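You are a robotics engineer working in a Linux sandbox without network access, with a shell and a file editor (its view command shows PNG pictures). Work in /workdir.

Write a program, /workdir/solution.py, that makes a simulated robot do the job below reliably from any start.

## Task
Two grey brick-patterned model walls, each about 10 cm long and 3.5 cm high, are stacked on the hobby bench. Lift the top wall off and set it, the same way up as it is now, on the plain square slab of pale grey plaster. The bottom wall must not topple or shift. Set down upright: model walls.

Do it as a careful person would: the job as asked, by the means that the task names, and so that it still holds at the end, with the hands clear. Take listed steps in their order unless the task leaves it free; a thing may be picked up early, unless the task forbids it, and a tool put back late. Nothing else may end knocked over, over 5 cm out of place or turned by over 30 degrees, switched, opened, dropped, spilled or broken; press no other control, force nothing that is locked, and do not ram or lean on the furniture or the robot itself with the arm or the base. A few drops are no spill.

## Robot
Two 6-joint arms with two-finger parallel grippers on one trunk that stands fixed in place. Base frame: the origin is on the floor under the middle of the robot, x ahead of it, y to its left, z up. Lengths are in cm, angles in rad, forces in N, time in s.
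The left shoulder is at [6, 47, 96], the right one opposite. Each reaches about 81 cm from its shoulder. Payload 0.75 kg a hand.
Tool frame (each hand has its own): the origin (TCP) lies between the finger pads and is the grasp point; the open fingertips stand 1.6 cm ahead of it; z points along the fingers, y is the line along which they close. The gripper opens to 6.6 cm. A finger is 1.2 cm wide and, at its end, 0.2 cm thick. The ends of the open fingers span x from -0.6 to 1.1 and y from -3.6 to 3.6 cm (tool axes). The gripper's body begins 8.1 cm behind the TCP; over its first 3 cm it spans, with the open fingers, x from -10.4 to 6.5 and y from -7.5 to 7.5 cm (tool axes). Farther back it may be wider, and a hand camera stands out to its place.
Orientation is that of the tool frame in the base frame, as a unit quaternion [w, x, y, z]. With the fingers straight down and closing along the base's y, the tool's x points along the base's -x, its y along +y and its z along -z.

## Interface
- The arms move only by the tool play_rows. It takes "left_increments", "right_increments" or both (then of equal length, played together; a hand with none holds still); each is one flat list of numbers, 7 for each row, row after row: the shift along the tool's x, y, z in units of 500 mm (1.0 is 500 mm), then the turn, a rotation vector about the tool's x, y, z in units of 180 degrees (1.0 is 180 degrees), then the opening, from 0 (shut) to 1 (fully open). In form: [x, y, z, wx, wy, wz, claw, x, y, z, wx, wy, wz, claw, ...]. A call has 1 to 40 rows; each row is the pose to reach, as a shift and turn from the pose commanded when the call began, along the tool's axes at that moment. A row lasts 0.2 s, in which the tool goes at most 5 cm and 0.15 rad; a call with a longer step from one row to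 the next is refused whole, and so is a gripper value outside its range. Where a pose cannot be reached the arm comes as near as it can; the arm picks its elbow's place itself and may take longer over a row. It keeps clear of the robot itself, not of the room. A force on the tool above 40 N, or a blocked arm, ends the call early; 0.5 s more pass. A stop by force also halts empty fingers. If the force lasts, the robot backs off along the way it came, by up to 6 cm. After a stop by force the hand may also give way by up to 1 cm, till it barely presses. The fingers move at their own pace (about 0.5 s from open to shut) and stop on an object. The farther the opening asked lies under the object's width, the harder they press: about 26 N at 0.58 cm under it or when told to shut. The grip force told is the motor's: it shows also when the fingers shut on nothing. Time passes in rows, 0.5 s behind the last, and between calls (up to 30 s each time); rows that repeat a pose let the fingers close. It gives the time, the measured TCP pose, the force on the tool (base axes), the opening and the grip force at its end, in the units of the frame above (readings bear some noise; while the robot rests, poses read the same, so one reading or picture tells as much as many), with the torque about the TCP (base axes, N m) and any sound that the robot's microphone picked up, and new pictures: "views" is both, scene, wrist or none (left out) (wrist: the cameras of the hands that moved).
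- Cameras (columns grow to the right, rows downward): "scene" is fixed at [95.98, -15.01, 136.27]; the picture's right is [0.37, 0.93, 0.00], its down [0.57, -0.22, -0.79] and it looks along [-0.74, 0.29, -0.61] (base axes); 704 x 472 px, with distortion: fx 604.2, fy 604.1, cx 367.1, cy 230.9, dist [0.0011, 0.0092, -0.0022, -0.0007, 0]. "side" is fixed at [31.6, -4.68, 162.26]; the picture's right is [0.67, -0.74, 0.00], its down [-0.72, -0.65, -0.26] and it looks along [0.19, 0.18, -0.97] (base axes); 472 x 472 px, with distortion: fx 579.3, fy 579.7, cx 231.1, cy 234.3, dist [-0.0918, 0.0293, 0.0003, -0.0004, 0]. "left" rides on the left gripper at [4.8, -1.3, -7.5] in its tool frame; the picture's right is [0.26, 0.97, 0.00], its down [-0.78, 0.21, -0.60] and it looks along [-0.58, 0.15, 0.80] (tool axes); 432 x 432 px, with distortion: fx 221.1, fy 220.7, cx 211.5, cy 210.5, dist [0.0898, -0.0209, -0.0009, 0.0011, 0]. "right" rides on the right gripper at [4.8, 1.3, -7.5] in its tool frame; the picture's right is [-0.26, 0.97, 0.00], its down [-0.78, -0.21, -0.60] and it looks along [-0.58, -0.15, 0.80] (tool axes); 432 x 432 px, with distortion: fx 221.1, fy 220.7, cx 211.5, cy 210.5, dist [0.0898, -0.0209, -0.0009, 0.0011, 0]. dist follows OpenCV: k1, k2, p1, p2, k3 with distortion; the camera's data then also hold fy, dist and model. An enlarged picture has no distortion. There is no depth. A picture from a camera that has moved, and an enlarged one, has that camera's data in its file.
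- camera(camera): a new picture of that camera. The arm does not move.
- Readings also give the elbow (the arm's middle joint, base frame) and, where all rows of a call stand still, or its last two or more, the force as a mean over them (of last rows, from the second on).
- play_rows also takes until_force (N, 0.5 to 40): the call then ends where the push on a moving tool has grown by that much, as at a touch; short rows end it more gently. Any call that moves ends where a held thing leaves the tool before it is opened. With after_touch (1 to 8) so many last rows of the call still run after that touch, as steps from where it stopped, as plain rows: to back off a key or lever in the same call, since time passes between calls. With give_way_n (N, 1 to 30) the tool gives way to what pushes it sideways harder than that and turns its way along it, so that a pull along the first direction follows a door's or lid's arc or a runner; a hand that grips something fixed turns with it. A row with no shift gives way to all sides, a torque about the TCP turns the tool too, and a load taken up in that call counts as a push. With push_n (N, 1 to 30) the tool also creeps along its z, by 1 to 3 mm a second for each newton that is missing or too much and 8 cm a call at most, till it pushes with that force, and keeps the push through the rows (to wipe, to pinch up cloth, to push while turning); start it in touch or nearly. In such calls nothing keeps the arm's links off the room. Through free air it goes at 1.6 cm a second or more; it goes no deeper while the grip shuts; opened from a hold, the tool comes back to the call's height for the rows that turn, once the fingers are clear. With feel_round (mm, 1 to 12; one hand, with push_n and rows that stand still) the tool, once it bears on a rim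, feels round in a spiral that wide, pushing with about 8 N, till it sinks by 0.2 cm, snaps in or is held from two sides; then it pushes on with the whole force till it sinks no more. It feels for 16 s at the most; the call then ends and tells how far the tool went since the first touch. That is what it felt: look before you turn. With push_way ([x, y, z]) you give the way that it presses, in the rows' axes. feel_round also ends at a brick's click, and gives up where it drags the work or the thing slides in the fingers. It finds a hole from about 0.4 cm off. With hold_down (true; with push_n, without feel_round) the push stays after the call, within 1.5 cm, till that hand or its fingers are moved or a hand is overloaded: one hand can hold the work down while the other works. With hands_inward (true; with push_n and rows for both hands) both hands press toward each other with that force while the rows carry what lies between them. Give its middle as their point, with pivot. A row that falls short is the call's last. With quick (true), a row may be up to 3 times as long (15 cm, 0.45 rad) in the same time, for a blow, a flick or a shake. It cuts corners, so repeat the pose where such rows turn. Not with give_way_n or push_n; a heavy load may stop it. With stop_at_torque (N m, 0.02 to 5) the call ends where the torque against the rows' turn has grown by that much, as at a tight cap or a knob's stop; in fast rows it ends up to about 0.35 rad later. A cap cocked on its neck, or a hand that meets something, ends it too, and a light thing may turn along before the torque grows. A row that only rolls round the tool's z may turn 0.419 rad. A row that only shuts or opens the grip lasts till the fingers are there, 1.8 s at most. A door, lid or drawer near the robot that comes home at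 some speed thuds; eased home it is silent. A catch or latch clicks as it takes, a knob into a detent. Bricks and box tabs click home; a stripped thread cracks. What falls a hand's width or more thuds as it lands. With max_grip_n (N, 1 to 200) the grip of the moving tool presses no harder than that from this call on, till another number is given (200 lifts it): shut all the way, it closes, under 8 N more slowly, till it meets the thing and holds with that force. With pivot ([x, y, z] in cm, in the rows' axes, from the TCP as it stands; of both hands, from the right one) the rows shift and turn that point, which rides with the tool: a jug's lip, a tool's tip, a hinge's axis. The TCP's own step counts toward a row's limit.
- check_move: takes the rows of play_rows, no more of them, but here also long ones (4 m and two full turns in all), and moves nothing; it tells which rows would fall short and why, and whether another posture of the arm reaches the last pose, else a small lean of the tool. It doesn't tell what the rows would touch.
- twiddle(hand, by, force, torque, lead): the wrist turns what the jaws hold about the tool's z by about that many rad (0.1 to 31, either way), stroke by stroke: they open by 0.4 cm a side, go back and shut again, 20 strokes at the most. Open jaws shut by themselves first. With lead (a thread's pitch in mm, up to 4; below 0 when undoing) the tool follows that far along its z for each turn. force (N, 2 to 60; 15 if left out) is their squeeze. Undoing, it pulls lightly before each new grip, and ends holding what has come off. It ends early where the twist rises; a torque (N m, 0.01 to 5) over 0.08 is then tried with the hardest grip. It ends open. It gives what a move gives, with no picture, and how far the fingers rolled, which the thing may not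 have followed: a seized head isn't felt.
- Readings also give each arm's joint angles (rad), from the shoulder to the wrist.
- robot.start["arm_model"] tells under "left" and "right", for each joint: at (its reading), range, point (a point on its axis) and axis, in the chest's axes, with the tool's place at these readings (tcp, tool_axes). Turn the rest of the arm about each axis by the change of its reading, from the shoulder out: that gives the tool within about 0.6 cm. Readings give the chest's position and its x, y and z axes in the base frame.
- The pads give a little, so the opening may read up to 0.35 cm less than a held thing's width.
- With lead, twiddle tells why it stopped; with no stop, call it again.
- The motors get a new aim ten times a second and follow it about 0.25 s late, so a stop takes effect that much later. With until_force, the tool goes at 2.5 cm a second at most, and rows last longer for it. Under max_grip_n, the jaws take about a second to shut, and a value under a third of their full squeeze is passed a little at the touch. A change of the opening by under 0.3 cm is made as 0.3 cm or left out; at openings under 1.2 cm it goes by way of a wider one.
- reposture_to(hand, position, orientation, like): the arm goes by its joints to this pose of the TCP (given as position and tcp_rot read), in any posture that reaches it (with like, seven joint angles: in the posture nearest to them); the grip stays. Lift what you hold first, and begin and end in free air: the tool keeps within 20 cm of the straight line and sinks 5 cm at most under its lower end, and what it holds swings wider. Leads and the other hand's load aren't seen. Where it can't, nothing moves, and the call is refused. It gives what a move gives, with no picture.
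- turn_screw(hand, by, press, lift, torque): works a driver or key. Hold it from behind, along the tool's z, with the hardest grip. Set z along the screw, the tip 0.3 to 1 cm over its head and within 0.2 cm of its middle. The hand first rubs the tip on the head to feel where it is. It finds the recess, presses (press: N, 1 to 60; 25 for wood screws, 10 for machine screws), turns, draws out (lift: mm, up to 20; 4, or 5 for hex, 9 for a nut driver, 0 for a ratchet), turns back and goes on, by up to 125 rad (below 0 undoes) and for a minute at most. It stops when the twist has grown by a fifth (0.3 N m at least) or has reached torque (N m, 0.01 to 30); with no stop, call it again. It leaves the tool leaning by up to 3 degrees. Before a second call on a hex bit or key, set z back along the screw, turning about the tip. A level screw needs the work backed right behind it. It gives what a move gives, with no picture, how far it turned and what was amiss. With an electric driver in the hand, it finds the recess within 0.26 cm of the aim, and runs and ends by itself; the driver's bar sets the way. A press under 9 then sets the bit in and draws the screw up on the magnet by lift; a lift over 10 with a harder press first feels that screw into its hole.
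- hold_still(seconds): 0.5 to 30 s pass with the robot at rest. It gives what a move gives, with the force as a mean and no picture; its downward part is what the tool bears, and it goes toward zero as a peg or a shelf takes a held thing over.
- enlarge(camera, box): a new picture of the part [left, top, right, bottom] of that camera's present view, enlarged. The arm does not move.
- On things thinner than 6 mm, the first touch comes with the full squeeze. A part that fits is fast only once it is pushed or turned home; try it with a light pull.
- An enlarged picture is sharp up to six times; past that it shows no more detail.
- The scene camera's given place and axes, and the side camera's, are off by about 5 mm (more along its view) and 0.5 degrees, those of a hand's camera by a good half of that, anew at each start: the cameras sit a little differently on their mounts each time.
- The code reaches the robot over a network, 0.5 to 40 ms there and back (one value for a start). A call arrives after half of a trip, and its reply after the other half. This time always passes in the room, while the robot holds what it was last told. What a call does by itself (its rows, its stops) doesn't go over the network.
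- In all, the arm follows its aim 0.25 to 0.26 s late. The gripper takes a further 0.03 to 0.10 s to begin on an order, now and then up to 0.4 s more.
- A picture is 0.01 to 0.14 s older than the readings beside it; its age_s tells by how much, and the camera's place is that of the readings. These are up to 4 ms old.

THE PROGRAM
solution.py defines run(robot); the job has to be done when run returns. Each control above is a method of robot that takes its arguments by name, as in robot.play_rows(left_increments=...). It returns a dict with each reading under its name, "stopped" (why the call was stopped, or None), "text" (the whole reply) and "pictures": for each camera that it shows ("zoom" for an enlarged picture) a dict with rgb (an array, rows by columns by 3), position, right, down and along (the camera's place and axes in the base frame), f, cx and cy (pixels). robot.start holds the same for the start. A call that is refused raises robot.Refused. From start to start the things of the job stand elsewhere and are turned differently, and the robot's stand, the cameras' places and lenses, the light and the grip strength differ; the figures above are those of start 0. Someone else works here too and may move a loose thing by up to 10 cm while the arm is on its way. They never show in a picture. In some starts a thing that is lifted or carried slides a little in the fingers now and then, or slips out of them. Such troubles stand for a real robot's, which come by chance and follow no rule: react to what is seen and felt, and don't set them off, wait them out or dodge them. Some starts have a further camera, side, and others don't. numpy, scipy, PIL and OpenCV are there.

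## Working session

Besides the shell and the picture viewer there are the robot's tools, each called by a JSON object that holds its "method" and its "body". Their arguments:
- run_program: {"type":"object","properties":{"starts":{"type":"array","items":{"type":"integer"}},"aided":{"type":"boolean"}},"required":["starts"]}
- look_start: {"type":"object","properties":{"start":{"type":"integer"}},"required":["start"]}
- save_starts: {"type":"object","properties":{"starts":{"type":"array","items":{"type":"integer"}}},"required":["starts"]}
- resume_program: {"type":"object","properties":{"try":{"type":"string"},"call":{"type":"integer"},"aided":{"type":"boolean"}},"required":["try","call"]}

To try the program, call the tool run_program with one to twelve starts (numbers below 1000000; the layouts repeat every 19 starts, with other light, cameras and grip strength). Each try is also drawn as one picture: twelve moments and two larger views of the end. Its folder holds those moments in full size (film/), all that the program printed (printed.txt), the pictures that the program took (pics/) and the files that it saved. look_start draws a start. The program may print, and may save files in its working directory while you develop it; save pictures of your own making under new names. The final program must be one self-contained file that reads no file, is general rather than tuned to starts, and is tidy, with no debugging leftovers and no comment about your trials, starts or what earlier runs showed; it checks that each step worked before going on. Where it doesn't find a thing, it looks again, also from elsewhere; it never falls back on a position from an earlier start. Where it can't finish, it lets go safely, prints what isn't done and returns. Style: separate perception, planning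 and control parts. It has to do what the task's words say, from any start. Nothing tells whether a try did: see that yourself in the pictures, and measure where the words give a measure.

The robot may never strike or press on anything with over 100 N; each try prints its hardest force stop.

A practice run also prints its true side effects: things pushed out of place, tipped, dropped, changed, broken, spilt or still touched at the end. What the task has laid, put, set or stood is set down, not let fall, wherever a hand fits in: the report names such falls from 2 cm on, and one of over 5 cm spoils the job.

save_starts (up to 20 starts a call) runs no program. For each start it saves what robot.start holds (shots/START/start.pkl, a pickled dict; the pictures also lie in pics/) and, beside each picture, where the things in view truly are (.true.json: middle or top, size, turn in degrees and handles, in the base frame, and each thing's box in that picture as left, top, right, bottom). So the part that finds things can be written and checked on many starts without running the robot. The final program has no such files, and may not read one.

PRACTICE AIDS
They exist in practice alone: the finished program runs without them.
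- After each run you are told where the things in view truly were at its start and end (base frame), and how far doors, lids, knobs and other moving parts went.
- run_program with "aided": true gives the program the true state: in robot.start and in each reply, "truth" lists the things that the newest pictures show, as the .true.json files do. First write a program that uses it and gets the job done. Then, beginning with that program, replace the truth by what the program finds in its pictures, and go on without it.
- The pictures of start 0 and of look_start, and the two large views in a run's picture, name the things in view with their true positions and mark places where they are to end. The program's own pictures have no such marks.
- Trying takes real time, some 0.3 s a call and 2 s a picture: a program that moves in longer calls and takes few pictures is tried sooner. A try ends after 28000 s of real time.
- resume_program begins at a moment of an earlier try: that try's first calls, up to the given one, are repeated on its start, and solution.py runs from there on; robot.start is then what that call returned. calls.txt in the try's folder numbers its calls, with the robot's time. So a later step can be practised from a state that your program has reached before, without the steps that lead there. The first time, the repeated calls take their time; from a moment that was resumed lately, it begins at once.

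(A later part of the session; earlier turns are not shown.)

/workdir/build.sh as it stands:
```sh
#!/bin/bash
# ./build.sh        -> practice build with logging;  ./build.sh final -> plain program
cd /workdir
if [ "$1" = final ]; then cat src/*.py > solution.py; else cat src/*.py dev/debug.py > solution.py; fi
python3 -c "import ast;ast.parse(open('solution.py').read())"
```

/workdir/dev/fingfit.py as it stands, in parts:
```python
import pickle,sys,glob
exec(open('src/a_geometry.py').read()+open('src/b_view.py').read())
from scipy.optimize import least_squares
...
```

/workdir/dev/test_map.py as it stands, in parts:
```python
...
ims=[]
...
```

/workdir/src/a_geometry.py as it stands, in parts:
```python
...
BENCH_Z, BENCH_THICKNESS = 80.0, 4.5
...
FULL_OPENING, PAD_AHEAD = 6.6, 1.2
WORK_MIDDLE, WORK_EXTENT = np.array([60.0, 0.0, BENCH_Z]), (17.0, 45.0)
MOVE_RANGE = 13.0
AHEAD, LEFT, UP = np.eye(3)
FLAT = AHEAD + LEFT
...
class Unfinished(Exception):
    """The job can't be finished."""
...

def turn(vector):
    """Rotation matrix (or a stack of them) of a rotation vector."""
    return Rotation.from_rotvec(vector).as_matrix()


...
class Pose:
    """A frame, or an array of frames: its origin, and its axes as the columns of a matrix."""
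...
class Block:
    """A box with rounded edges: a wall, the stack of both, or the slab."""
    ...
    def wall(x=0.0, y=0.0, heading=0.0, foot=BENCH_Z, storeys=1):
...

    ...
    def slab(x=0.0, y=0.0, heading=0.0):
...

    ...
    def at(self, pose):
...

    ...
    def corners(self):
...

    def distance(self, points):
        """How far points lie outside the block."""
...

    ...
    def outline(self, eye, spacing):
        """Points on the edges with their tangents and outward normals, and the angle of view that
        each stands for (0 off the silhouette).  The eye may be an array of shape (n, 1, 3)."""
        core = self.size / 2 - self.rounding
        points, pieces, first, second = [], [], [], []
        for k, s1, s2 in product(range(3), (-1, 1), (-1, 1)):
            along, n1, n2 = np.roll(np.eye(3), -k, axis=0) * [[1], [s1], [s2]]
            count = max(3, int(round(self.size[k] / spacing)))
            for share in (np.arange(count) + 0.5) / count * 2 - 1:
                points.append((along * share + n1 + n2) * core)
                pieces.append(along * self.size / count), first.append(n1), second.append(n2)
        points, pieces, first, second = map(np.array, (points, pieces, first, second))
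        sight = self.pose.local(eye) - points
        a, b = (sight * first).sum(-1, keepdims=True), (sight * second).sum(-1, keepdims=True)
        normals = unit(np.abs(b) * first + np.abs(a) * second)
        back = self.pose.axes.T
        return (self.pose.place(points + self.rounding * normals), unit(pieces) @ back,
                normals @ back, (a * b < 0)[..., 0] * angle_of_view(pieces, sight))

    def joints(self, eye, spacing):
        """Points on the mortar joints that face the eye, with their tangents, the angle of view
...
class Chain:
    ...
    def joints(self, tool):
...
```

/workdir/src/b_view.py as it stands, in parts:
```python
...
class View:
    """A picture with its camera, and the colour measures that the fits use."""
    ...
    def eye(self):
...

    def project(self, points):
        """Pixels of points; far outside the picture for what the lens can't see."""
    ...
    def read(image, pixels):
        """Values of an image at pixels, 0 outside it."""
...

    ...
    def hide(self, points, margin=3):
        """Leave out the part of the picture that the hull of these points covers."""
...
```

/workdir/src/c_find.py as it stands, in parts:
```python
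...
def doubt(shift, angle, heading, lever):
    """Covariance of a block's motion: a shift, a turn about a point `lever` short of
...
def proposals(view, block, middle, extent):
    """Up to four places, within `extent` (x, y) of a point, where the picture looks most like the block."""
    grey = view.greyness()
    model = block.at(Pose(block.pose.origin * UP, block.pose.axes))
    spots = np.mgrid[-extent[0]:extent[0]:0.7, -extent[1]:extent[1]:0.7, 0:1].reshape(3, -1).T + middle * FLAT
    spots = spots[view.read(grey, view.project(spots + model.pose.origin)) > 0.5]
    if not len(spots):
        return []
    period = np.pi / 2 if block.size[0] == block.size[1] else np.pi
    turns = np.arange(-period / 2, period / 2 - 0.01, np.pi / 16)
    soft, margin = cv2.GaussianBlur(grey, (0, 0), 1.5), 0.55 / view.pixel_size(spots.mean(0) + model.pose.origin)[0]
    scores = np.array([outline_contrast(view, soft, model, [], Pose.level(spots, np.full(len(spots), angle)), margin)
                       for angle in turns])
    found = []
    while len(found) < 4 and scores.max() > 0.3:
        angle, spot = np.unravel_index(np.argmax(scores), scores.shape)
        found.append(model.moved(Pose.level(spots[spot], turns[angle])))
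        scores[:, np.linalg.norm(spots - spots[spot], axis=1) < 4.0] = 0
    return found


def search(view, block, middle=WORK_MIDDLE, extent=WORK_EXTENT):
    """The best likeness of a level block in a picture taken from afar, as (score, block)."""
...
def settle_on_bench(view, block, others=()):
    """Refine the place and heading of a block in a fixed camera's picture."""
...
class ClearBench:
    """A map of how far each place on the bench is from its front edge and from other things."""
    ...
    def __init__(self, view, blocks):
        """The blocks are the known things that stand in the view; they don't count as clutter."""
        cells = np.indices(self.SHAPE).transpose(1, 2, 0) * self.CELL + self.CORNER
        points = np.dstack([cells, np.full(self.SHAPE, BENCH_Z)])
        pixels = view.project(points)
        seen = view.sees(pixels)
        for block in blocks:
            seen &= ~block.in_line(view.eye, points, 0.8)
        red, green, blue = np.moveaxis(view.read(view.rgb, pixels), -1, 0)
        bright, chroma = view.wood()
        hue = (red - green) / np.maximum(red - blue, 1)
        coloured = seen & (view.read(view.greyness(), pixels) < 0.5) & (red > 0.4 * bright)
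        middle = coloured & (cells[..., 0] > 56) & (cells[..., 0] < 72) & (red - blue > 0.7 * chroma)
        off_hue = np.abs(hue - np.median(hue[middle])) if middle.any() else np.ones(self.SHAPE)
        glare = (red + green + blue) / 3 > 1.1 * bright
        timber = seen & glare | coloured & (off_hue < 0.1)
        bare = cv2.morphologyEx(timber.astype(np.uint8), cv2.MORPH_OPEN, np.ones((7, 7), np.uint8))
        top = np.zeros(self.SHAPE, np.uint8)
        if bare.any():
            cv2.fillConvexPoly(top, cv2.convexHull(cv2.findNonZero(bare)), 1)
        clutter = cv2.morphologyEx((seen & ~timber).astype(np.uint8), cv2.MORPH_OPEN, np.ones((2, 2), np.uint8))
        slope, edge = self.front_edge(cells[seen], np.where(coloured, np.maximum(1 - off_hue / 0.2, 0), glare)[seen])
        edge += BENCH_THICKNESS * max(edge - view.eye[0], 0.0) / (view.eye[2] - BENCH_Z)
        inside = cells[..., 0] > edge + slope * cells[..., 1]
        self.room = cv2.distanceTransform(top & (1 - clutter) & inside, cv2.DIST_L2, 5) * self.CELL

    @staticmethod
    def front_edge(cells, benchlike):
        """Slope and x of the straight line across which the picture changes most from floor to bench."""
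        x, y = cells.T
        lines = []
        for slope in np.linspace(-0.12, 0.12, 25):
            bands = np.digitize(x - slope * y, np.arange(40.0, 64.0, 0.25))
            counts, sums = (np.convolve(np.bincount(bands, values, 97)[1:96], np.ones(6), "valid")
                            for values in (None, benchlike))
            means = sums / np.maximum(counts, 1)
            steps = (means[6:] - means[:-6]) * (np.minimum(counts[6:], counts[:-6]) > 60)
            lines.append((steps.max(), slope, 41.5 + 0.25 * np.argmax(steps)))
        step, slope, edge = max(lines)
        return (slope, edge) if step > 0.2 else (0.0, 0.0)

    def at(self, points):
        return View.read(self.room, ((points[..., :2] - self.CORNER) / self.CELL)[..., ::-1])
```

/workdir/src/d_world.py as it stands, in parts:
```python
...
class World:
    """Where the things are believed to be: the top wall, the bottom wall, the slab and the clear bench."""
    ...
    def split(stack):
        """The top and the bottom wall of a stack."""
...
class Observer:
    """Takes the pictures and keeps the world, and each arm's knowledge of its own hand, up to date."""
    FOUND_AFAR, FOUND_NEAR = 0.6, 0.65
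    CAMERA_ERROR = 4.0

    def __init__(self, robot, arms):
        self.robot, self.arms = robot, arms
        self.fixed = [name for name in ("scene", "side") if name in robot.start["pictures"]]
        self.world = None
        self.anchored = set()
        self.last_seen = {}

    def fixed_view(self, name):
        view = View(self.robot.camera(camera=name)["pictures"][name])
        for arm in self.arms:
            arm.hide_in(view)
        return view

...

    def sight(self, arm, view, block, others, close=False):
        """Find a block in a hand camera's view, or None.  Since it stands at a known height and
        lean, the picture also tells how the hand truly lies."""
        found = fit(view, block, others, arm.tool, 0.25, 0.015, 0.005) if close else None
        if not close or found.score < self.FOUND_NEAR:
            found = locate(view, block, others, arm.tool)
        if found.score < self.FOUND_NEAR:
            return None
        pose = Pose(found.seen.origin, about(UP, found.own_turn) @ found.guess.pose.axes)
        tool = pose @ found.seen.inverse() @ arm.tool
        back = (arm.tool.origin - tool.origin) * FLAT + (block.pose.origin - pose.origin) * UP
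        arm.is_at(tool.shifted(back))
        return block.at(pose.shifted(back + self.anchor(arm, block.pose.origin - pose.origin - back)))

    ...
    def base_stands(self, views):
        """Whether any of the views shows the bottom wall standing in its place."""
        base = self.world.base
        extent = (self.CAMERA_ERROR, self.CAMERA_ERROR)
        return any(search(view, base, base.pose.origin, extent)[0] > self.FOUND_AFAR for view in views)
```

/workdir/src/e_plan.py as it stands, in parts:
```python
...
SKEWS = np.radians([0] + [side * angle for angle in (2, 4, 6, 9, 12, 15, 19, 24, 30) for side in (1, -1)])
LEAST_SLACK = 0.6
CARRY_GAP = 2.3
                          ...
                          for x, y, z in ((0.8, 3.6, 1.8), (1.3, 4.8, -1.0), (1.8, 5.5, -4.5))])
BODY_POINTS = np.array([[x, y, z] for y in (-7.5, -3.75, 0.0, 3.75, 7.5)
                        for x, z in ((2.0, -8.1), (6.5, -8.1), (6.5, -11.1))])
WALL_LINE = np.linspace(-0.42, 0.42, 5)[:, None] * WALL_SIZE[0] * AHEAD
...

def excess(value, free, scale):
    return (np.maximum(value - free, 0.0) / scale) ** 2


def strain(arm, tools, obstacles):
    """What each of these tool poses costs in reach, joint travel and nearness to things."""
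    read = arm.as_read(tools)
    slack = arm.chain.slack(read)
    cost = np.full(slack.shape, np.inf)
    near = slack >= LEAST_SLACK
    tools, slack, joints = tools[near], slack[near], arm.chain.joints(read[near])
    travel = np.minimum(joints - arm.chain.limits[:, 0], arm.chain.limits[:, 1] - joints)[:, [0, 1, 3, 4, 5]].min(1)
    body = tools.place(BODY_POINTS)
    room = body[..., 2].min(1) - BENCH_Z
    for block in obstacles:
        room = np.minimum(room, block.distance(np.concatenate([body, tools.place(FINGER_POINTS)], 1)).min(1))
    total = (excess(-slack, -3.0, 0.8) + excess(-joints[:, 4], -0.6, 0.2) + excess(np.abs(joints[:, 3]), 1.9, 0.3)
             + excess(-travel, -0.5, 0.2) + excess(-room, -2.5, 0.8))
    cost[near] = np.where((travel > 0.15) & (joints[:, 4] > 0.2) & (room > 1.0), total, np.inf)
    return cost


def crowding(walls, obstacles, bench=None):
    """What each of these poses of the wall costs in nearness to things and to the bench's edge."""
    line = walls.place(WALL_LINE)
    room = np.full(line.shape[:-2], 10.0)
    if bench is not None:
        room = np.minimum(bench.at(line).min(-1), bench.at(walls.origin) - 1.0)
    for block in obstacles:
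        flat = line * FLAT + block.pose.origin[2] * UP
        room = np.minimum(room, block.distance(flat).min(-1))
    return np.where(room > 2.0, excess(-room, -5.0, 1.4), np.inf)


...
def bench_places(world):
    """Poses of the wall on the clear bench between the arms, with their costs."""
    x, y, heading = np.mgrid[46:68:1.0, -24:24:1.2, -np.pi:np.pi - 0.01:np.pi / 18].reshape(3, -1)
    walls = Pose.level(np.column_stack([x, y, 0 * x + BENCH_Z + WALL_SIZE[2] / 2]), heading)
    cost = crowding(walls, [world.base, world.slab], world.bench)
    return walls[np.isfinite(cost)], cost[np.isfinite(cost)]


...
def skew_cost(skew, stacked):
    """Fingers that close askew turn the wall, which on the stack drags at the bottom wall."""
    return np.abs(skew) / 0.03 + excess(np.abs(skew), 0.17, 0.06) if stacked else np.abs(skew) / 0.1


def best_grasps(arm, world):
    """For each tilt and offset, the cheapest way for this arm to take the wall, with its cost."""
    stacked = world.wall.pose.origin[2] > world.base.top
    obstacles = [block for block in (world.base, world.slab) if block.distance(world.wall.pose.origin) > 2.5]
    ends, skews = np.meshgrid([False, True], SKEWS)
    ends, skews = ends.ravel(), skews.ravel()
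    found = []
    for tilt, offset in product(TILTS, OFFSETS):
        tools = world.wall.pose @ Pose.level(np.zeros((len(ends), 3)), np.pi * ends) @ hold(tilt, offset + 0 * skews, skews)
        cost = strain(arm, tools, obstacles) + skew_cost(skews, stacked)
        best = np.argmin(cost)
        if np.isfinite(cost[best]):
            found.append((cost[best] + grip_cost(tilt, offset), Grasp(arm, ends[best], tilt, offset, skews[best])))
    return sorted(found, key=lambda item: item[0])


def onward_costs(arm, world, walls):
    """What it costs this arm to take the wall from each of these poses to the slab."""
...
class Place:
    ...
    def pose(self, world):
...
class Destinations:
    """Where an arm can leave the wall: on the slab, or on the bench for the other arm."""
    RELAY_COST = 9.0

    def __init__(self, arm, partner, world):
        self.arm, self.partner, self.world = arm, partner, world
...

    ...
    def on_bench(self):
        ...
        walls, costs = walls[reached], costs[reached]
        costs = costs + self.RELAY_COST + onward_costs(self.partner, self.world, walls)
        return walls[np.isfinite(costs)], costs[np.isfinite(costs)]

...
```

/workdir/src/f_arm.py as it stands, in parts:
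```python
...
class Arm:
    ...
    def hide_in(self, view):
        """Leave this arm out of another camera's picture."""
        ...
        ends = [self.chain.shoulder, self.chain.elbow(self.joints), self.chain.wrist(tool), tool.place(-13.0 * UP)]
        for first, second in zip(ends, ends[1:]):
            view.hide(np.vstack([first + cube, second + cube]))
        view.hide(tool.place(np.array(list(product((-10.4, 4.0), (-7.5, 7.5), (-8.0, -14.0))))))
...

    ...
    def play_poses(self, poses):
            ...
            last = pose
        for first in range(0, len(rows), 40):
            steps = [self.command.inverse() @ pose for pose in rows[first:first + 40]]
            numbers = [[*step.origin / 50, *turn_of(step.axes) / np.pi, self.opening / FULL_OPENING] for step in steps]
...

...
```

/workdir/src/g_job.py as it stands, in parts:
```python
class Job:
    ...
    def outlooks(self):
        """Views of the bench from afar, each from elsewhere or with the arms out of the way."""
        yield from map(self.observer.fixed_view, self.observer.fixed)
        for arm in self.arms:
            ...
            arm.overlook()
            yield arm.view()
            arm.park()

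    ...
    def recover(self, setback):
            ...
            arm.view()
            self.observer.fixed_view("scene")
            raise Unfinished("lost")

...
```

```bash
cd /workdir && python3 - <<'E'
s=open('src/a_geometry.py').read()
s=s.replace("(17.0, 45.0)","(14.0, 40.0)")
open('src/a_geometry.py','w').write(s)

s=open('src/c_find.py').read()
i=s.index("        bare = cv2.morphologyEx(timber"); j=s.index("    def at(self, points):")
s=s[:i]+'''        clutter = cv2.morphologyEx((seen & ~timber).astype(np.uint8), cv2.MORPH_OPEN, np.ones((2, 2), np.uint8))
        step, slope, edge = self.front_edge(cells[seen], np.where(coloured, np.maximum(1 - off_hue / 0.2, 0), glare)[seen])
        edge += BENCH_THICKNESS * max(edge - view.eye[0], 0.0) / (view.eye[2] - BENCH_Z)
        if step < 0.2:
            slope, edge = 0.0, min(block.corners()[:, 0].min() for block in blocks) - 1.0
        inside = cells[..., 0] > edge + slope * cells[..., 1]
        self.room = cv2.distanceTransform(inside & (1 - clutter), cv2.DIST_L2, 5) * self.CELL

    @staticmethod
    def front_edge(cells, benchlike):
        """The straight line across which the picture changes most from floor to bench: the change, slope and x."""
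        x, y = cells.T
        lines = []
        for slope in np.linspace(-0.12, 0.12, 25):
            bands = np.digitize(x - slope * y, np.arange(40.0, 64.0, 0.25))
            counts, sums = (np.convolve(np.bincount(bands, values, 97)[1:96], np.ones(6), "valid")
                            for values in (None, benchlike))
            means = sums / np.maximum(counts, 1)
            steps = (means[6:] - means[:-6]) * (np.minimum(counts[6:], counts[:-6]) > 120)
            lines.append((steps.max() - abs(slope), slope, 41.5 + 0.25 * np.argmax(steps)))
        return max(lines)

'''+s[j:]
s=s.replace('''    spots = spots[view.read(grey, view.project(spots + model.pose.origin)) > 0.5]
''','''    spots = spots[(spots[:, 0] < FARTHEST_X) & (view.read(grey, view.project(spots + model.pose.origin)) > 0.5)]
''')
open('src/c_find.py','w').write(s)
s=open('src/a_geometry.py').read()
s=s.replace("MOVE_RANGE = 13.0\n","FARTHEST_X, MOVE_RANGE = 76.0, 13.0\n")
open('src/a_geometry.py','w').write(s)

s=open('src/d_world.py').read()
i=s.index("    def fixed_view(self, name):"); j=s.index("    def sight(self, arm")
s=s[:i]+'''    def fixed_views(self):
        """New pictures of the fixed cameras, without the arms, as (camera, view)."""
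        for camera in self.fixed:
            view = View(self.robot.camera(camera=camera)["pictures"][camera])
            for arm in self.arms:
                arm.hide_in(view)
            yield camera, view

    def survey(self, views):
        """Find the stack and the slab, going through the views until both are beyond doubt."""
        models = {"stack": Block.wall(storeys=2), "slab": Block.slab()}
        best = dict.fromkeys(models, (0.0, None, None))
        for count, (camera, view) in enumerate(views, 1):
            for name, model in models.items():
                score, block = search(view, model)
                best[name] = max(best[name], (score, block, view), key=first)
                if score > self.SURE_AFAR:
                    self.last_seen[camera, name] = block
            if count >= len(self.fixed) and min(map(first, best.values())) > self.SURE_AFAR:
                break
        for name in models:
            if first(best[name]) < self.FOUND_AFAR:
                raise Unfinished(f"the {name} is nowhere to be seen")
        (_, stack, view), (_, slab, _) = best.values()
        slab_in_view = settle_on_bench(view, slab)[0]
        self.world = World(*World.split(stack), slab, ClearBench(view, [stack, slab, slab_in_view]))
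        return self.world

    def notice_moves(self):
        """Look with the fixed cameras whether someone has moved the stack or the slab.  Returns their names."""
        world, views, moved = self.world, list(self.fixed_views()), []
        for name, block in [("stack", world.target), ("slab", world.slab)][not world.stacked:]:
            reports = [self.compare(camera, view, name, block) for camera, view in views]
            elsewhere = max(reports, key=first)[1]
            if elsewhere:
                setattr(world, "target" if name == "stack" else name, elsewhere)
                moved.append(name)
        return moved

    def compare(self, camera, view, name, block):
        """How clearly a camera sees a thing, and its new place if the camera last saw it elsewhere."""
        score, seen = search(view, block, block.pose.origin, (MOVE_RANGE, MOVE_RANGE))
        if score < self.SURE_AFAR:
            return score, None
        before = self.last_seen.get((camera, name))
        self.last_seen[camera, name] = seen
        shift = seen.pose.origin - (before or block).pose.origin
        if np.linalg.norm(shift) < (1.5 if before else self.CAMERA_ERROR):
            return score, None
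        return score, block.at(Pose(block.pose.origin + shift, seen.pose.axes))

'''+s[j:]
s=s.replace("FOUND_AFAR, FOUND_NEAR = 0.6, 0.65","FOUND_AFAR, SURE_AFAR, FOUND_NEAR = 0.55, 0.78, 0.65")
s=s.replace("self.FOUND_AFAR for view in views)","self.FOUND_AFAR for _, view in views)")
open('src/d_world.py','w').write(s)

s=open('src/a_geometry.py').read()
s=s.replace('''def turn(vector):''','''def first(items):
    return items[0]


def turn(vector):''')
s=s.replace("points, pieces, first, second = [], [], [], []","points, pieces, one, other = [], [], [], []").replace("first.append(n1), second.append(n2)","one.append(n1), other.append(n2)").replace("points, pieces, first, second = map(np.array, (points, pieces, first, second))","points, pieces, one, other = map(np.array, (points, pieces, one, other))").replace("(sight * first).sum(-1, keepdims=True), (sight * second)","(sight * one).sum(-1, keepdims=True), (sight * other)").replace("np.abs(b) * first + np.abs(a) * second","np.abs(b) * one + np.abs(a) * other")
open('src/a_geometry.py','w').write(s)
for f in ('c_find','e_plan'):
    s=open(f'src/{f}.py').read().replace("key=lambda item: item[0]","key=first");open(f'src/{f}.py','w').write(s)
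s=open('src/f_arm.py').read()
s=s.replace('''        for first, second in zip(ends, ends[1:]):
            view.hide(np.vstack([first + cube, second + cube]))''','''        for inner, outer in zip(ends, ends[1:]):
            view.hide(np.vstack([inner + cube, outer + cube]))''').replace("for first in range(0, len(rows), 40)","for begin in range(0, len(rows), 40)").replace("rows[first:first + 40]","rows[begin:begin + 40]")
open('src/f_arm.py','w').write(s)

s=open('src/g_job.py').read()
s=s.replace("yield from map(self.observer.fixed_view, self.observer.fixed)","yield from self.observer.fixed_views()").replace("            yield arm.view()\n","            yield arm.side, arm.view()\n").replace('self.observer.fixed_view("scene")','list(self.observer.fixed_views())')
open('src/g_job.py','w').write(s)

s=open('src/e_plan.py').read()
s=s.replace('''BODY_POINTS = np.array([[x, y, z] for y in (-7.5, -3.75, 0.0, 3.75, 7.5)
                        for x, z in ((2.0, -8.1), (6.5, -8.1), (6.5, -11.1))])''','''BODY_POINTS = np.array([[x, share * y, z] for share in (-1.0, -0.5, 0.0, 0.5, 1.0)
                        for x, y, z in ((2.5, 7.5, -8.1), (6.5, 3.5, -8.1), (6.5, 3.5, -11.1))])''')
s=s.replace('''    total = (excess(-slack, -3.0, 0.8) + excess(-joints[:, 4], -0.6, 0.2) + excess(np.abs(joints[:, 3]), 1.9, 0.3)
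             + excess(-travel, -0.5, 0.2) + excess(-room, -2.5, 0.8))
    cost[near] = np.where((travel > 0.15) & (joints[:, 4] > 0.2) & (room > 1.0), total, np.inf)''','''    total = (lack(slack, 3.0, 0.8) + lack(slack, 2.0, 0.4) + lack(joints[:, 4], 0.6, 0.15) + lack(travel, 0.5, 0.15)
             + lack(-np.abs(joints[:, 3]), -1.9, 0.3) + lack(room, 2.5, 0.8) + lack(room, 1.6, 0.25))
    cost[near] = np.where((travel > 0.05) & (joints[:, 4] > 0.15) & (room > 0.3), total, np.inf)''')
s=s.replace('''def excess(value, free, scale):
    return (np.maximum(value - free, 0.0) / scale) ** 2''','''def lack(value, enough, scale):
    """The cost of a value that falls short of what is enough."""
    return (np.maximum(enough - value, 0.0) / scale) ** 2''')
s=s.replace("np.where(room > 2.0, excess(-room, -5.0, 1.4), np.inf)","np.where(room > 1.6, lack(room, 5.0, 1.4) + lack(room, 2.4, 0.25), np.inf)")
s=s.replace("excess(np.abs(skew), 0.17, 0.06)","lack(-np.abs(skew), -0.17, 0.06)")
s=s.replace('''        costs = costs + self.RELAY_COST + onward_costs(self.partner, self.world, walls)
        return walls[np.isfinite(costs)], costs[np.isfinite(costs)]''','''        dead_end = self.DEAD_END_COST + self.world.slab.distance(walls.origin)
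        return walls, costs + self.RELAY_COST + np.minimum(onward_costs(self.partner, self.world, walls), dead_end)''')
s=s.replace("    RELAY_COST = 9.0\n","    RELAY_COST, DEAD_END_COST = 9.0, 60.0\n")
s=s.replace("np.mgrid[46:68:1.0, -24:24:1.2, -np.pi:np.pi - 0.01:np.pi / 18]","np.mgrid[46:68:1.0, -24:24:1.2, -np.pi:np.pi - 0.01:np.pi / 24]")
s=s.replace("LEAST_SLACK = 0.6","LEAST_SLACK = 0.4")
open('src/e_plan.py','w').write(s)
E
grep -n "excess" src/*.py; python3 dev/test_plan.py; python3 dev/test_map.py
```

```text
src/a_geometry.py:245:        excess = (self.upper ** 2 - self.fore ** 2) / span
src/a_geometry.py:246:        upper = slope - np.arccos((span + excess) / (2 * self.upper)) - self.crook
src/a_geometry.py:247:        fore = slope + np.arccos((span - excess) / (2 * self.fore))
0 wall 54.7,15.0 slab [54.9  0.8] | left tilt 39 off 0.0 skew 0 slack 8.1 -> [54.9  0.8 83.6] hd -56 slack 6.1 c 1.3 0.0s
1 wall 51.9,5.0 slab [62.9 -4.4] | right tilt 51 off 0.7 skew 0 slack 2.9 -> [62.9 -4.4 83.6] hd 60 slack 4.9 c 3.0 0.8s
2 wall 61.7,15.0 slab [53.5  0.2] | left tilt 45 off 0.0 skew 2 slack 2.7 -> [53.5  0.2 83.6] hd -72 slack 6.7 c 1.0 0.0s
3 wall 58.0,11.2 slab [56.6 -2.8] | left tilt 42 off 0.0 skew 0 slack 4.0 -> [56.6 -2.8 83.6] hd -48 slack 3.6 c 3.3 0.2s
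4 wall 58.0,7.0 slab [ 65.1 -11.2] | left tilt 48 off 0.0 skew 0 slack 3.1 -> [52.  -6.  81.8] hd -83 slack 2.8 c 20.4 | right tilt 39 off 0.0 skew 0 slack 5.3 -> [ 65.1 -11.2  83.6] hd 32 slack 4.7 c 2.5 1.8s
5 wall 67.2,15.0 slab [58.6 -2.8] | left tilt 57 off 0.7 skew 15 slack 2.3 -> [58.6 -2.8 83.6] hd -68 slack 4.4 c 4.1 0.0s
6 wall 53.9,15.0 slab [ 55.9 -15.6] | left tilt 42 off 0.0 skew 0 slack 9.2 -> [53.  -3.6 81.8] hd -75 slack 3.6 c 19.1 | right tilt 42 off 0.0 skew -15 slack 5.2 -> [ 55.9 -15.6  83.6] hd 68 slack 12.3 c 0.4 1.6s
7 wall 58.0,5.0 slab [63.1 -8.8] | right tilt 60 off 0.7 skew -12 slack 2.0 -> [63.1 -8.8 83.6] hd 60 slack 8.3 c 1.7 0.7s
8 wall 58.0,16.1 slab [65.9 -8. ] | left tilt 42 off 0.0 skew 0 slack 5.7 -> [53.  -1.2 81.8] hd -83 slack 4.0 c 21.5 | right tilt 45 off 0.0 skew -12 slack 5.3 -> [65.9 -8.  83.6] hd 44 slack 3.7 c 3.8 1.6s
9 wall 63.0,14.8 slab [ 60.6 -15.4] | left tilt 48 off 0.0 skew 6 slack 2.7 -> [57.   1.2 81.8] hd -83 slack 3.1 c 27.0 | right tilt 45 off 0.0 skew -30 slack 3.8 -> [ 60.6 -15.4  83.6] hd 64 slack 9.2 c 0.2 0.8s
10 wall 58.0,12.7 slab [ 58.1 -12.4] | left tilt 42 off 0.0 skew 0 slack 4.6 -> [52.   0.  81.8] hd -83 slack 5.5 c 17.7 | right tilt 42 off 0.0 skew -9 slack 4.4 -> [ 58.1 -12.4  83.6] hd 64 slack 9.7 c 0.4 1.4s
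11 wall 58.0,23.7 slab [59.8  1.5] | left tilt 42 off 0.0 skew 0 slack 7.5 -> [59.8  1.5 83.6] hd -48 slack 4.0 c 3.1 0.3s
12 wall 58.0,3.4 slab [ 64.2 -19.3] | right tilt 57 off 0.7 skew -12 slack 2.5 -> [ 64.2 -19.3  83.6] hd 56 slack 11.1 c 0.4 0.7s
13 wall 58.0,5.0 slab [ 60.7 -20.2] | right tilt 60 off 0.7 skew -12 slack 2.0 -> [ 60.7 -20.2  83.6] hd 64 slack 13.2 c 0.2 0.9s
14 wall 53.9,10.0 slab [ 58.6 -10.6] | left tilt 57 off 0.7 skew 0 slack 9.2 -> [ 58.  -10.   83.6] hd -48 slack 1.9 c 15.6 0.8s
15 wall 58.0,12.8 slab [55.4  0. ] | left tilt 39 off 0.0 skew 0 slack 4.3 -> [55.4  0.  83.6] hd -52 slack 5.4 c 1.6 0.0s
16 wall 63.1,10.0 slab [ 64.7 -19.4] | left tilt 51 off 0.7 skew 9 slack 2.4 -> [53.  -2.4 81.8] hd -83 slack 5.3 c 17.4 | right tilt 42 off 0.0 skew -9 slack 4.9 -> [ 64.7 -19.4  83.6] hd 52 slack 7.9 c 0.7 1.8s
17 wall 58.0,14.9 slab [ 64.3 -12.9] | left tilt 42 off 0.0 skew 0 slack 5.3 -> [52.  -1.2 81.8] hd -83 slack 4.7 c 18.5 | right tilt 42 off 0.0 skew -9 slack 5.0 -> [ 64.3 -12.9  83.6] hd 48 slack 6.3 c 1.6 1.6s
18 wall 53.7,10.0 slab [ 60.4 -13.8] | left tilt 36 off 0.0 skew 0 slack 6.5 -> [52.  -2.4 81.8] hd -75 slack 3.7 c 19.5 | right tilt 42 off 0.0 skew -12 slack 4.8 -> [ 60.4 -13.8  83.6] hd 60 slack 8.7 c 0.5 1.5s
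```

View /workdir/v.png

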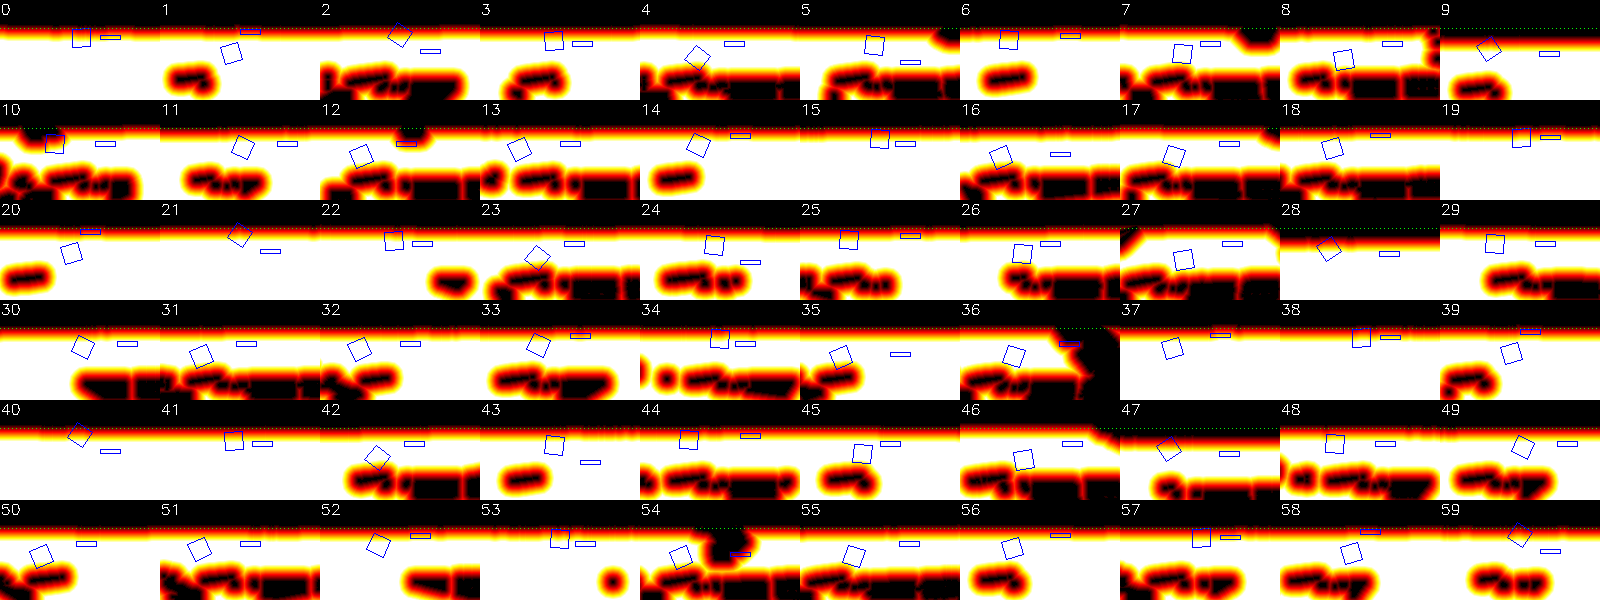

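```bash
cd /workdir && sed -i 's/lack(joints\[:, 4\], 0.6, 0.15) + lack(travel, 0.5, 0.15)/lack(joints[:, 4], 0.6, 0.22) + lack(travel, 0.5, 0.15)/; s/RELAY_COST, DEAD_END_COST = 9.0, 60.0/RELAY_COST, DEAD_END_COST = 8.0, 60.0/' src/e_plan.py && python3 dev/test_plan.py | cut -c1-200 | grep -E "^(4|7|8|9|12|13|14) " && ./build.sh
```

```text
4 wall 58.0,7.0 slab [ 65.1 -11.2] | left tilt 48 off 0.0 skew 0 slack 3.1 -> [52.  -6.  81.8] hd -83 slack 2.8 c 19.4 | right tilt 39 off 0.0 skew 0 slack 5.3 -> [ 65.1 -11.2  83.6] hd 32 slack 4.7 c
7 wall 58.0,5.0 slab [63.1 -8.8] | right tilt 60 off 0.7 skew -12 slack 2.0 -> [63.1 -8.8 83.6] hd 60 slack 8.3 c 1.6 0.6s
8 wall 58.0,16.1 slab [65.9 -8. ] | left tilt 42 off 0.0 skew 0 slack 5.7 -> [53.  -1.2 81.8] hd -83 slack 4.0 c 20.3 | right tilt 45 off 0.0 skew -12 slack 5.3 -> [65.9 -8.  83.6] hd 40 slack 3.9 c 3
9 wall 63.0,14.8 slab [ 60.6 -15.4] | left tilt 48 off 0.0 skew 6 slack 2.7 -> [57.   1.2 81.8] hd -83 slack 3.1 c 26.0 | right tilt 48 off 0.0 skew -30 slack 4.4 -> [ 60.6 -15.4  83.6] hd 64 slack 9.
12 wall 58.0,3.4 slab [ 64.2 -19.3] | right tilt 57 off 0.7 skew -12 slack 2.5 -> [ 64.2 -19.3  83.6] hd 56 slack 11.1 c 0.4 0.6s
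13 wall 58.0,5.0 slab [ 60.7 -20.2] | right tilt 60 off 0.7 skew -12 slack 2.0 -> [ 60.7 -20.2  83.6] hd 64 slack 13.2 c 0.2 0.7s
14 wall 53.9,10.0 slab [ 58.6 -10.6] | left tilt 57 off 0.7 skew 0 slack 9.2 -> [ 58.  -10.   83.6] hd -48 slack 1.9 c 13.6 0.8s
```

{"method": "run_program", "body": {"starts": [54,28,20,21,22,23,26,30,31,32,33,34], "aided": true}}

```text
start 54: the program ran to its end; ended at 1 s after 2 calls; force stops 0; side effects: none; picture: runs/012_start54/film.png
truly, at the start (base frame, cm): model wall middle [63.1, 10.0, 85.4], turned -90.0 degrees; plaster model base middle [64.7, -19.4, 80.9], turned -159.0 degrees; model wall middle [63.1, 10.0, 81.8], turned -90.0 degrees; dice tower middle [57.5, 74.5, 88.5], turned 0.0 degrees; dime middle [54.3, 97.9, 80.5], turned 44.0 degrees; coin dish middle [55.5, 98.5, 80.6], turned -90.0 degrees; quarter middle [52.7, 100.9, 80.5], turned -23.0 degrees; game cartridge middle [70.8, 80.0, 84.2], turned -90.0 degrees; quarter middle [53.3, 104.3, 80.5], turned -90.0 degrees; game cartridge middle [75.3, 80.0, 84.2], turned -90.0 degrees; arcade token middle [57.5, 103.5, 80.5], turned 178.0 degrees
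truly, at the end (base frame, cm): model wall middle [63.1, 10.0, 85.4], turned -90.0 degrees; plaster model base middle [64.7, -19.4, 80.9], turned -159.0 degrees; model wall middle [63.1, 10.0, 81.8], turned -90.0 degrees; dice tower middle [57.5, 74.5, 88.5], turned 0.0 degrees; dime middle [54.3, 97.9, 80.5], turned 44.0 degrees; coin dish middle [55.5, 98.5, 80.6], turned -90.0 degrees; quarter middle [52.7, 100.9, 80.5], turned -23.0 degrees; game cartridge middle [70.8, 80.0, 84.2], turned -90.0 degrees; quarter middle [53.3, 104.3, 80.5], turned -90.0 degrees; game cartridge middle [75.3, 80.0, 84.2], turned -90.0 degrees; arcade token middle [57.5, 103.5, 80.5], turned 178.0 degrees
Not done: the top wall does not stand on the slab, since no arm can bring the wall to the slab.

start 28: the program ran to its end; ended at 108 s after 80 calls; force stops 0; side effects: none; picture: runs/012_start28/film.png
truly, at the start (base frame, cm): model wall middle [63.0, 14.8, 85.4], turned -90.0 degrees; plaster model base middle [60.6, -15.4, 80.9], turned 33.0 degrees; model wall middle [63.0, 14.8, 81.8], turned -90.0 degrees
truly, at the end (base frame, cm): model wall middle [60.8, -15.6, 83.6], turned -117.0 degrees; plaster model base middle [60.6, -15.4, 80.9], turned 33.0 degrees; model wall middle [63.0, 14.8, 81.8], turned -89.0 degrees
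leg: left far False tilt 48 off 0.0 skew 6 | slid 0.2 cm 2 deg
leg: right far True tilt 42 off 0.0 skew -24 | slid 0.5 cm 1 deg
The top wall stands on the slab.

start 20: the program ran to its end; ended at 59 s after 45 calls; force stops 0; side effects: none; picture: runs/012_start20/film.png
truly, at the start (base frame, cm): model wall middle [51.9, 5.0, 85.4], turned -90.0 degrees; plaster model base middle [62.9, -4.4, 80.9], turned 16.0 degrees; model wall middle [51.9, 5.0, 81.8], turned -90.0 degrees; art brush middle [75.0, -28.5, 80.5], turned -82.0 degrees; die middle [77.5, -18.0, 80.8], turned -50.0 degrees
truly, at the end (base frame, cm): model wall middle [63.0, -4.3, 83.6], turned -121.0 degrees; plaster model base middle [62.9, -4.4, 80.9], turned 16.0 degrees; model wall middle [51.9, 5.0, 81.8], turned -90.0 degrees
leg: right far True tilt 51 off 0.0 skew 0 | slid 0.1 cm 1 deg
The top wall stands on the slab.

start 21: the program ran to its end; ended at 58 s after 42 calls; force stops 0; side effects: none; picture: runs/012_start21/film.png
truly, at the start (base frame, cm): model wall middle [61.7, 15.0, 85.4], turned -90.0 degrees; plaster model base middle [53.5, 0.2, 80.9], turned 146.0 degrees; model wall middle [61.7, 15.0, 81.8], turned -90.0 degrees
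truly, at the end (base frame, cm): model wall middle [53.6, -0.2, 83.6], turned -68.0 degrees; plaster model base middle [53.5, 0.2, 80.9], turned 146.0 degrees; model wall middle [61.7, 15.0, 81.8], turned -89.0 degrees
truly, parts that move: battery tester slider slides from 0 (shut) to 30 (open) mm: 0 at the start, 0 to 0 on the way, 0 at the end
leg: left far False tilt 48 off 0.0 skew 6 | slid 0.2 cm 2 deg
The top wall stands on the slab.

start 22: the program ran to its end; ended at 63 s after 44 calls; force stops 0; side effects: none; picture: runs/012_start22/film.png
truly, at the start (base frame, cm): model wall middle [58.0, 11.2, 85.4], turned -90.0 degrees; plaster model base middle [56.6, -2.8, 80.9], turned -87.0 degrees; model wall middle [58.0, 11.2, 81.8], turned -90.0 degrees
truly, at the end (base frame, cm): model wall middle [56.6, -2.9, 83.6], turned -43.0 degrees; plaster model base middle [56.6, -2.8, 80.9], turned -87.0 degrees; model wall middle [58.0, 11.2, 81.8], turned -90.0 degrees
truly, parts that move: resin curing box door turns from 0 (shut) to 120 (open) degrees: 0 at the start, 0 to 0 on the way, 0 at the end
leg: left far False tilt 42 off 0.0 skew 0 | slid 0.3 cm 1 deg
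The top wall stands on the slab.

start 23: the program ran to its end; ended at 118 s after 86 calls; force stops 0; side effects: none; picture: runs/012_start23/film.png
truly, at the start (base frame, cm): model wall middle [58.0, 7.0, 85.4], turned -90.0 degrees; plaster model base middle [65.1, -11.2, 80.9], turned -129.0 degrees; model wall middle [58.0, 7.0, 81.8], turned -90.0 degrees; dice tower middle [57.5, 79.5, 88.5], turned 0.0 degrees; art brush middle [75.0, -18.5, 80.5], turned -82.0 degrees; die middle [77.5, -8.0, 80.8], turned -50.0 degrees
truly, at the end (base frame, cm): model wall middle [65.1, -11.0, 83.6], turned -150.0 degrees; plaster model base middle [65.1, -11.2, 80.9], turned -129.0 degrees; model wall middle [58.0, 7.0, 81.8], turned -90.0 degrees
leg: left far False tilt 48 off 0.0 skew 0 | slid 1.6 cm 8 deg
leg: right far True tilt 39 off 0.0 skew 0 | slid 0.1 cm 1 deg
The top wall stands on the slab.

start 26: the program ran to its end; ended at 69 s after 48 calls; force stops 1, the hardest at 40 N; side effects: none; picture: runs/012_start26/film.png
truly, at the start (base frame, cm): model wall middle [58.0, 5.0, 85.4], turned -90.0 degrees; plaster model base middle [63.1, -8.8, 80.9], turned -94.0 degrees; model wall middle [58.0, 5.0, 81.8], turned -90.0 degrees; dice tower middle [57.5, 79.5, 88.5], turned 0.0 degrees; nickel middle [52.9, 98.5, 80.5], turned 111.0 degrees; art brush middle [75.0, -18.5, 80.5], turned -82.0 degrees; die middle [77.5, -8.0, 80.8], turned -50.0 degrees; game cartridge middle [70.8, 85.0, 84.2], turned -90.0 degrees; dime middle [54.3, 102.9, 80.5], turned 44.0 degrees; coin dish middle [55.5, 103.5, 80.6], turned -90.0 degrees; die middle [78.5, -3.0, 80.8], turned -70.0 degrees; die middle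 [77.5, 2.0, 80.8], turned -90.0 degrees
truly, at the end (base frame, cm): model wall middle [63.2, -8.5, 83.6], turned -121.0 degrees; plaster model base middle [63.1, -8.8, 80.9], turned -94.0 degrees; model wall middle [58.0, 5.0, 81.8], turned -90.0 degrees
STOP stopped in row 4 (right hand): the force on the tool passed its limit at 40 N (the readings are from after the stop); the commanded pose is now the me slack 1.7 w 2.12
leg: right far True tilt 60 off 0.7 skew -15 | slid 0.8 cm 7 deg
The top wall stands on the slab.

start 30: the program ran to its end; ended at 65 s after 43 calls; force stops 0; side effects: none; picture: runs/012_start30/film.png
truly, at the start (base frame, cm): model wall middle [58.0, 23.7, 85.4], turned -90.0 degrees; plaster model base middle [59.8, 1.5, 80.9], turned 155.0 degrees; model wall middle [58.0, 23.7, 81.8], turned -90.0 degrees
truly, at the end (base frame, cm): model wall middle [59.8, 1.8, 83.6], turned -43.0 degrees; plaster model base middle [59.8, 1.5, 80.9], turned 155.0 degrees; model wall middle [58.0, 23.7, 81.8], turned -90.0 degrees
leg: left far False tilt 45 off 0.0 skew 0 | slid 0.2 cm 1 deg
The top wall stands on the slab.

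start 31: the program ran to its end; ended at 66 s after 45 calls; force stops 0; side effects: none; picture: runs/012_start31/film.png
truly, at the start (base frame, cm): model wall middle [58.0, 3.4, 85.4], turned -90.0 degrees; plaster model base middle [64.2, -19.3, 80.9], turned 21.0 degrees; model wall middle [58.0, 3.4, 81.8], turned -90.0 degrees; dice tower middle [57.5, 79.5, 88.5], turned 0.0 degrees; game cartridge middle [70.8, 85.0, 84.2], turned -90.0 degrees; coin dish middle [55.5, 103.5, 80.6], turned -90.0 degrees; game disc middle [78.2, 68.0, 86.5], turned -90.0 degrees
truly, at the end (base frame, cm): model wall middle [64.5, -19.3, 83.6], turned -128.0 degrees; plaster model base middle [64.2, -19.3, 80.9], turned 21.0 degrees; model wall middle [58.0, 3.4, 81.8], turned -91.0 degrees
truly, parts that move: teal gamepad left thumb stick turns from 0 (shut) to 20 (open) degrees: -0 at the start, -0 to -0 on the way, -0 at the end; teal gamepad right thumb stick turns from 0 (shut) to 20 (open) degrees: -0 at the start, -0 to -0 on the way, -0 at the end; teal gamepad battery button slides from 0 (shut) to 2 (open) mm: -0 at the start, -0 to -0 on the way, -0 at the end; orange gamepad left thumb stick turns from 0 (shut) to 20 (open) degrees: -0 at the start, -0 to -0 on the way, -0 at the end
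leg: right far True tilt 60 off 0.7 skew -12 | slid 0.9 cm 7 deg
The top wall stands on the slab.

start 32: the program ran to its end; ended at 66 s after 44 calls; force stops 0; side effects: none; picture: runs/012_start32/film.png
truly, at the start (base frame, cm): model wall middle [58.0, 5.0, 85.4], turned -90.0 degrees; plaster model base middle [60.7, -20.2, 80.9], turned 114.0 degrees; model wall middle [58.0, 5.0, 81.8], turned -90.0 degrees
truly, at the end (base frame, cm): model wall middle [60.9, -20.0, 83.6], turned -117.0 degrees; plaster model base middle [60.7, -20.2, 80.9], turned 114.0 degrees; model wall middle [58.1, 5.0, 81.8], turned -92.0 degrees
truly, parts that move: teal gamepad left thumb stick turns from 0 (shut) to 20 (open) degrees: -0 at the start, -0 to -0 on the way, -0 at the end; orange gamepad left thumb stick turns from 0 (shut) to 20 (open) degrees: -0 at the start, -0 to -0 on the way, -0 at the end; orange gamepad right thumb stick turns from 0 (shut) to 20 (open) degrees: -0 at the start, -0 to -0 on the way, -0 at the end; orange gamepad battery button slides from 0 (shut) to 2 (open) mm: -0 at the start, -0 to -0 on the way, -0 at the end
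leg: right far True tilt 60 off 0.7 skew -15 | slid 0.1 cm 2 deg
The top wall stands on the slab.

start 33: the program ran to its end; ended at 71 s after 51 calls; force stops 0; side effects: none; picture: runs/012_start33/film.png
truly, at the start (base frame, cm): model wall middle [53.9, 10.0, 85.4], turned -90.0 degrees; plaster model base middle [58.6, -10.6, 80.9], turned -23.0 degrees; model wall middle [53.9, 10.0, 81.8], turned -90.0 degrees; dice tower middle [57.5, 74.5, 88.5], turned 0.0 degrees; nickel middle [52.9, 93.5, 80.5], turned 111.0 degrees; quarter middle [56.5, 92.9, 80.5], turned 19.0 degrees; coin dish middle [55.5, 98.5, 80.6], turned -90.0 degrees; quarter middle [52.7, 100.9, 80.5], turned -23.0 degrees
truly, at the end (base frame, cm): model wall middle [58.2, -10.1, 83.6], turned -46.0 degrees; plaster model base middle [58.6, -10.6, 80.9], turned -23.0 degrees; model wall middle [53.9, 10.0, 81.8], turned -90.0 degrees
leg: left far False tilt 60 off 0.7 skew 0 | slid 1.1 cm 4 deg
The top wall stands on the slab.

start 34: the program ran to its end; ended at 63 s after 44 calls; force stops 0; side effects: none; picture: runs/012_start34/film.png
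truly, at the start (base frame, cm): model wall middle [58.0, 12.8, 85.4], turned -90.0 degrees; plaster model base middle [55.4, 0.0, 80.9], turned 177.0 degrees; model wall middle [58.0, 12.8, 81.8], turned -90.0 degrees; dice tower middle [57.5, 89.5, 88.5], turned 0.0 degrees; art brush middle [75.0, -8.5, 80.5], turned -82.0 degrees; palette with green paint middle [76.5, -30.0, 80.4], turned -90.0 degrees
truly, at the end (base frame, cm): model wall middle [55.4, -0.1, 83.6], turned -52.0 degrees; plaster model base middle [55.4, 0.0, 80.9], turned 177.0 degrees; model wall middle [58.0, 12.8, 81.8], turned -90.0 degrees
leg: left far False tilt 42 off 0.0 skew 0 | slid 0.1 cm 0 deg
The top wall stands on the slab.
```

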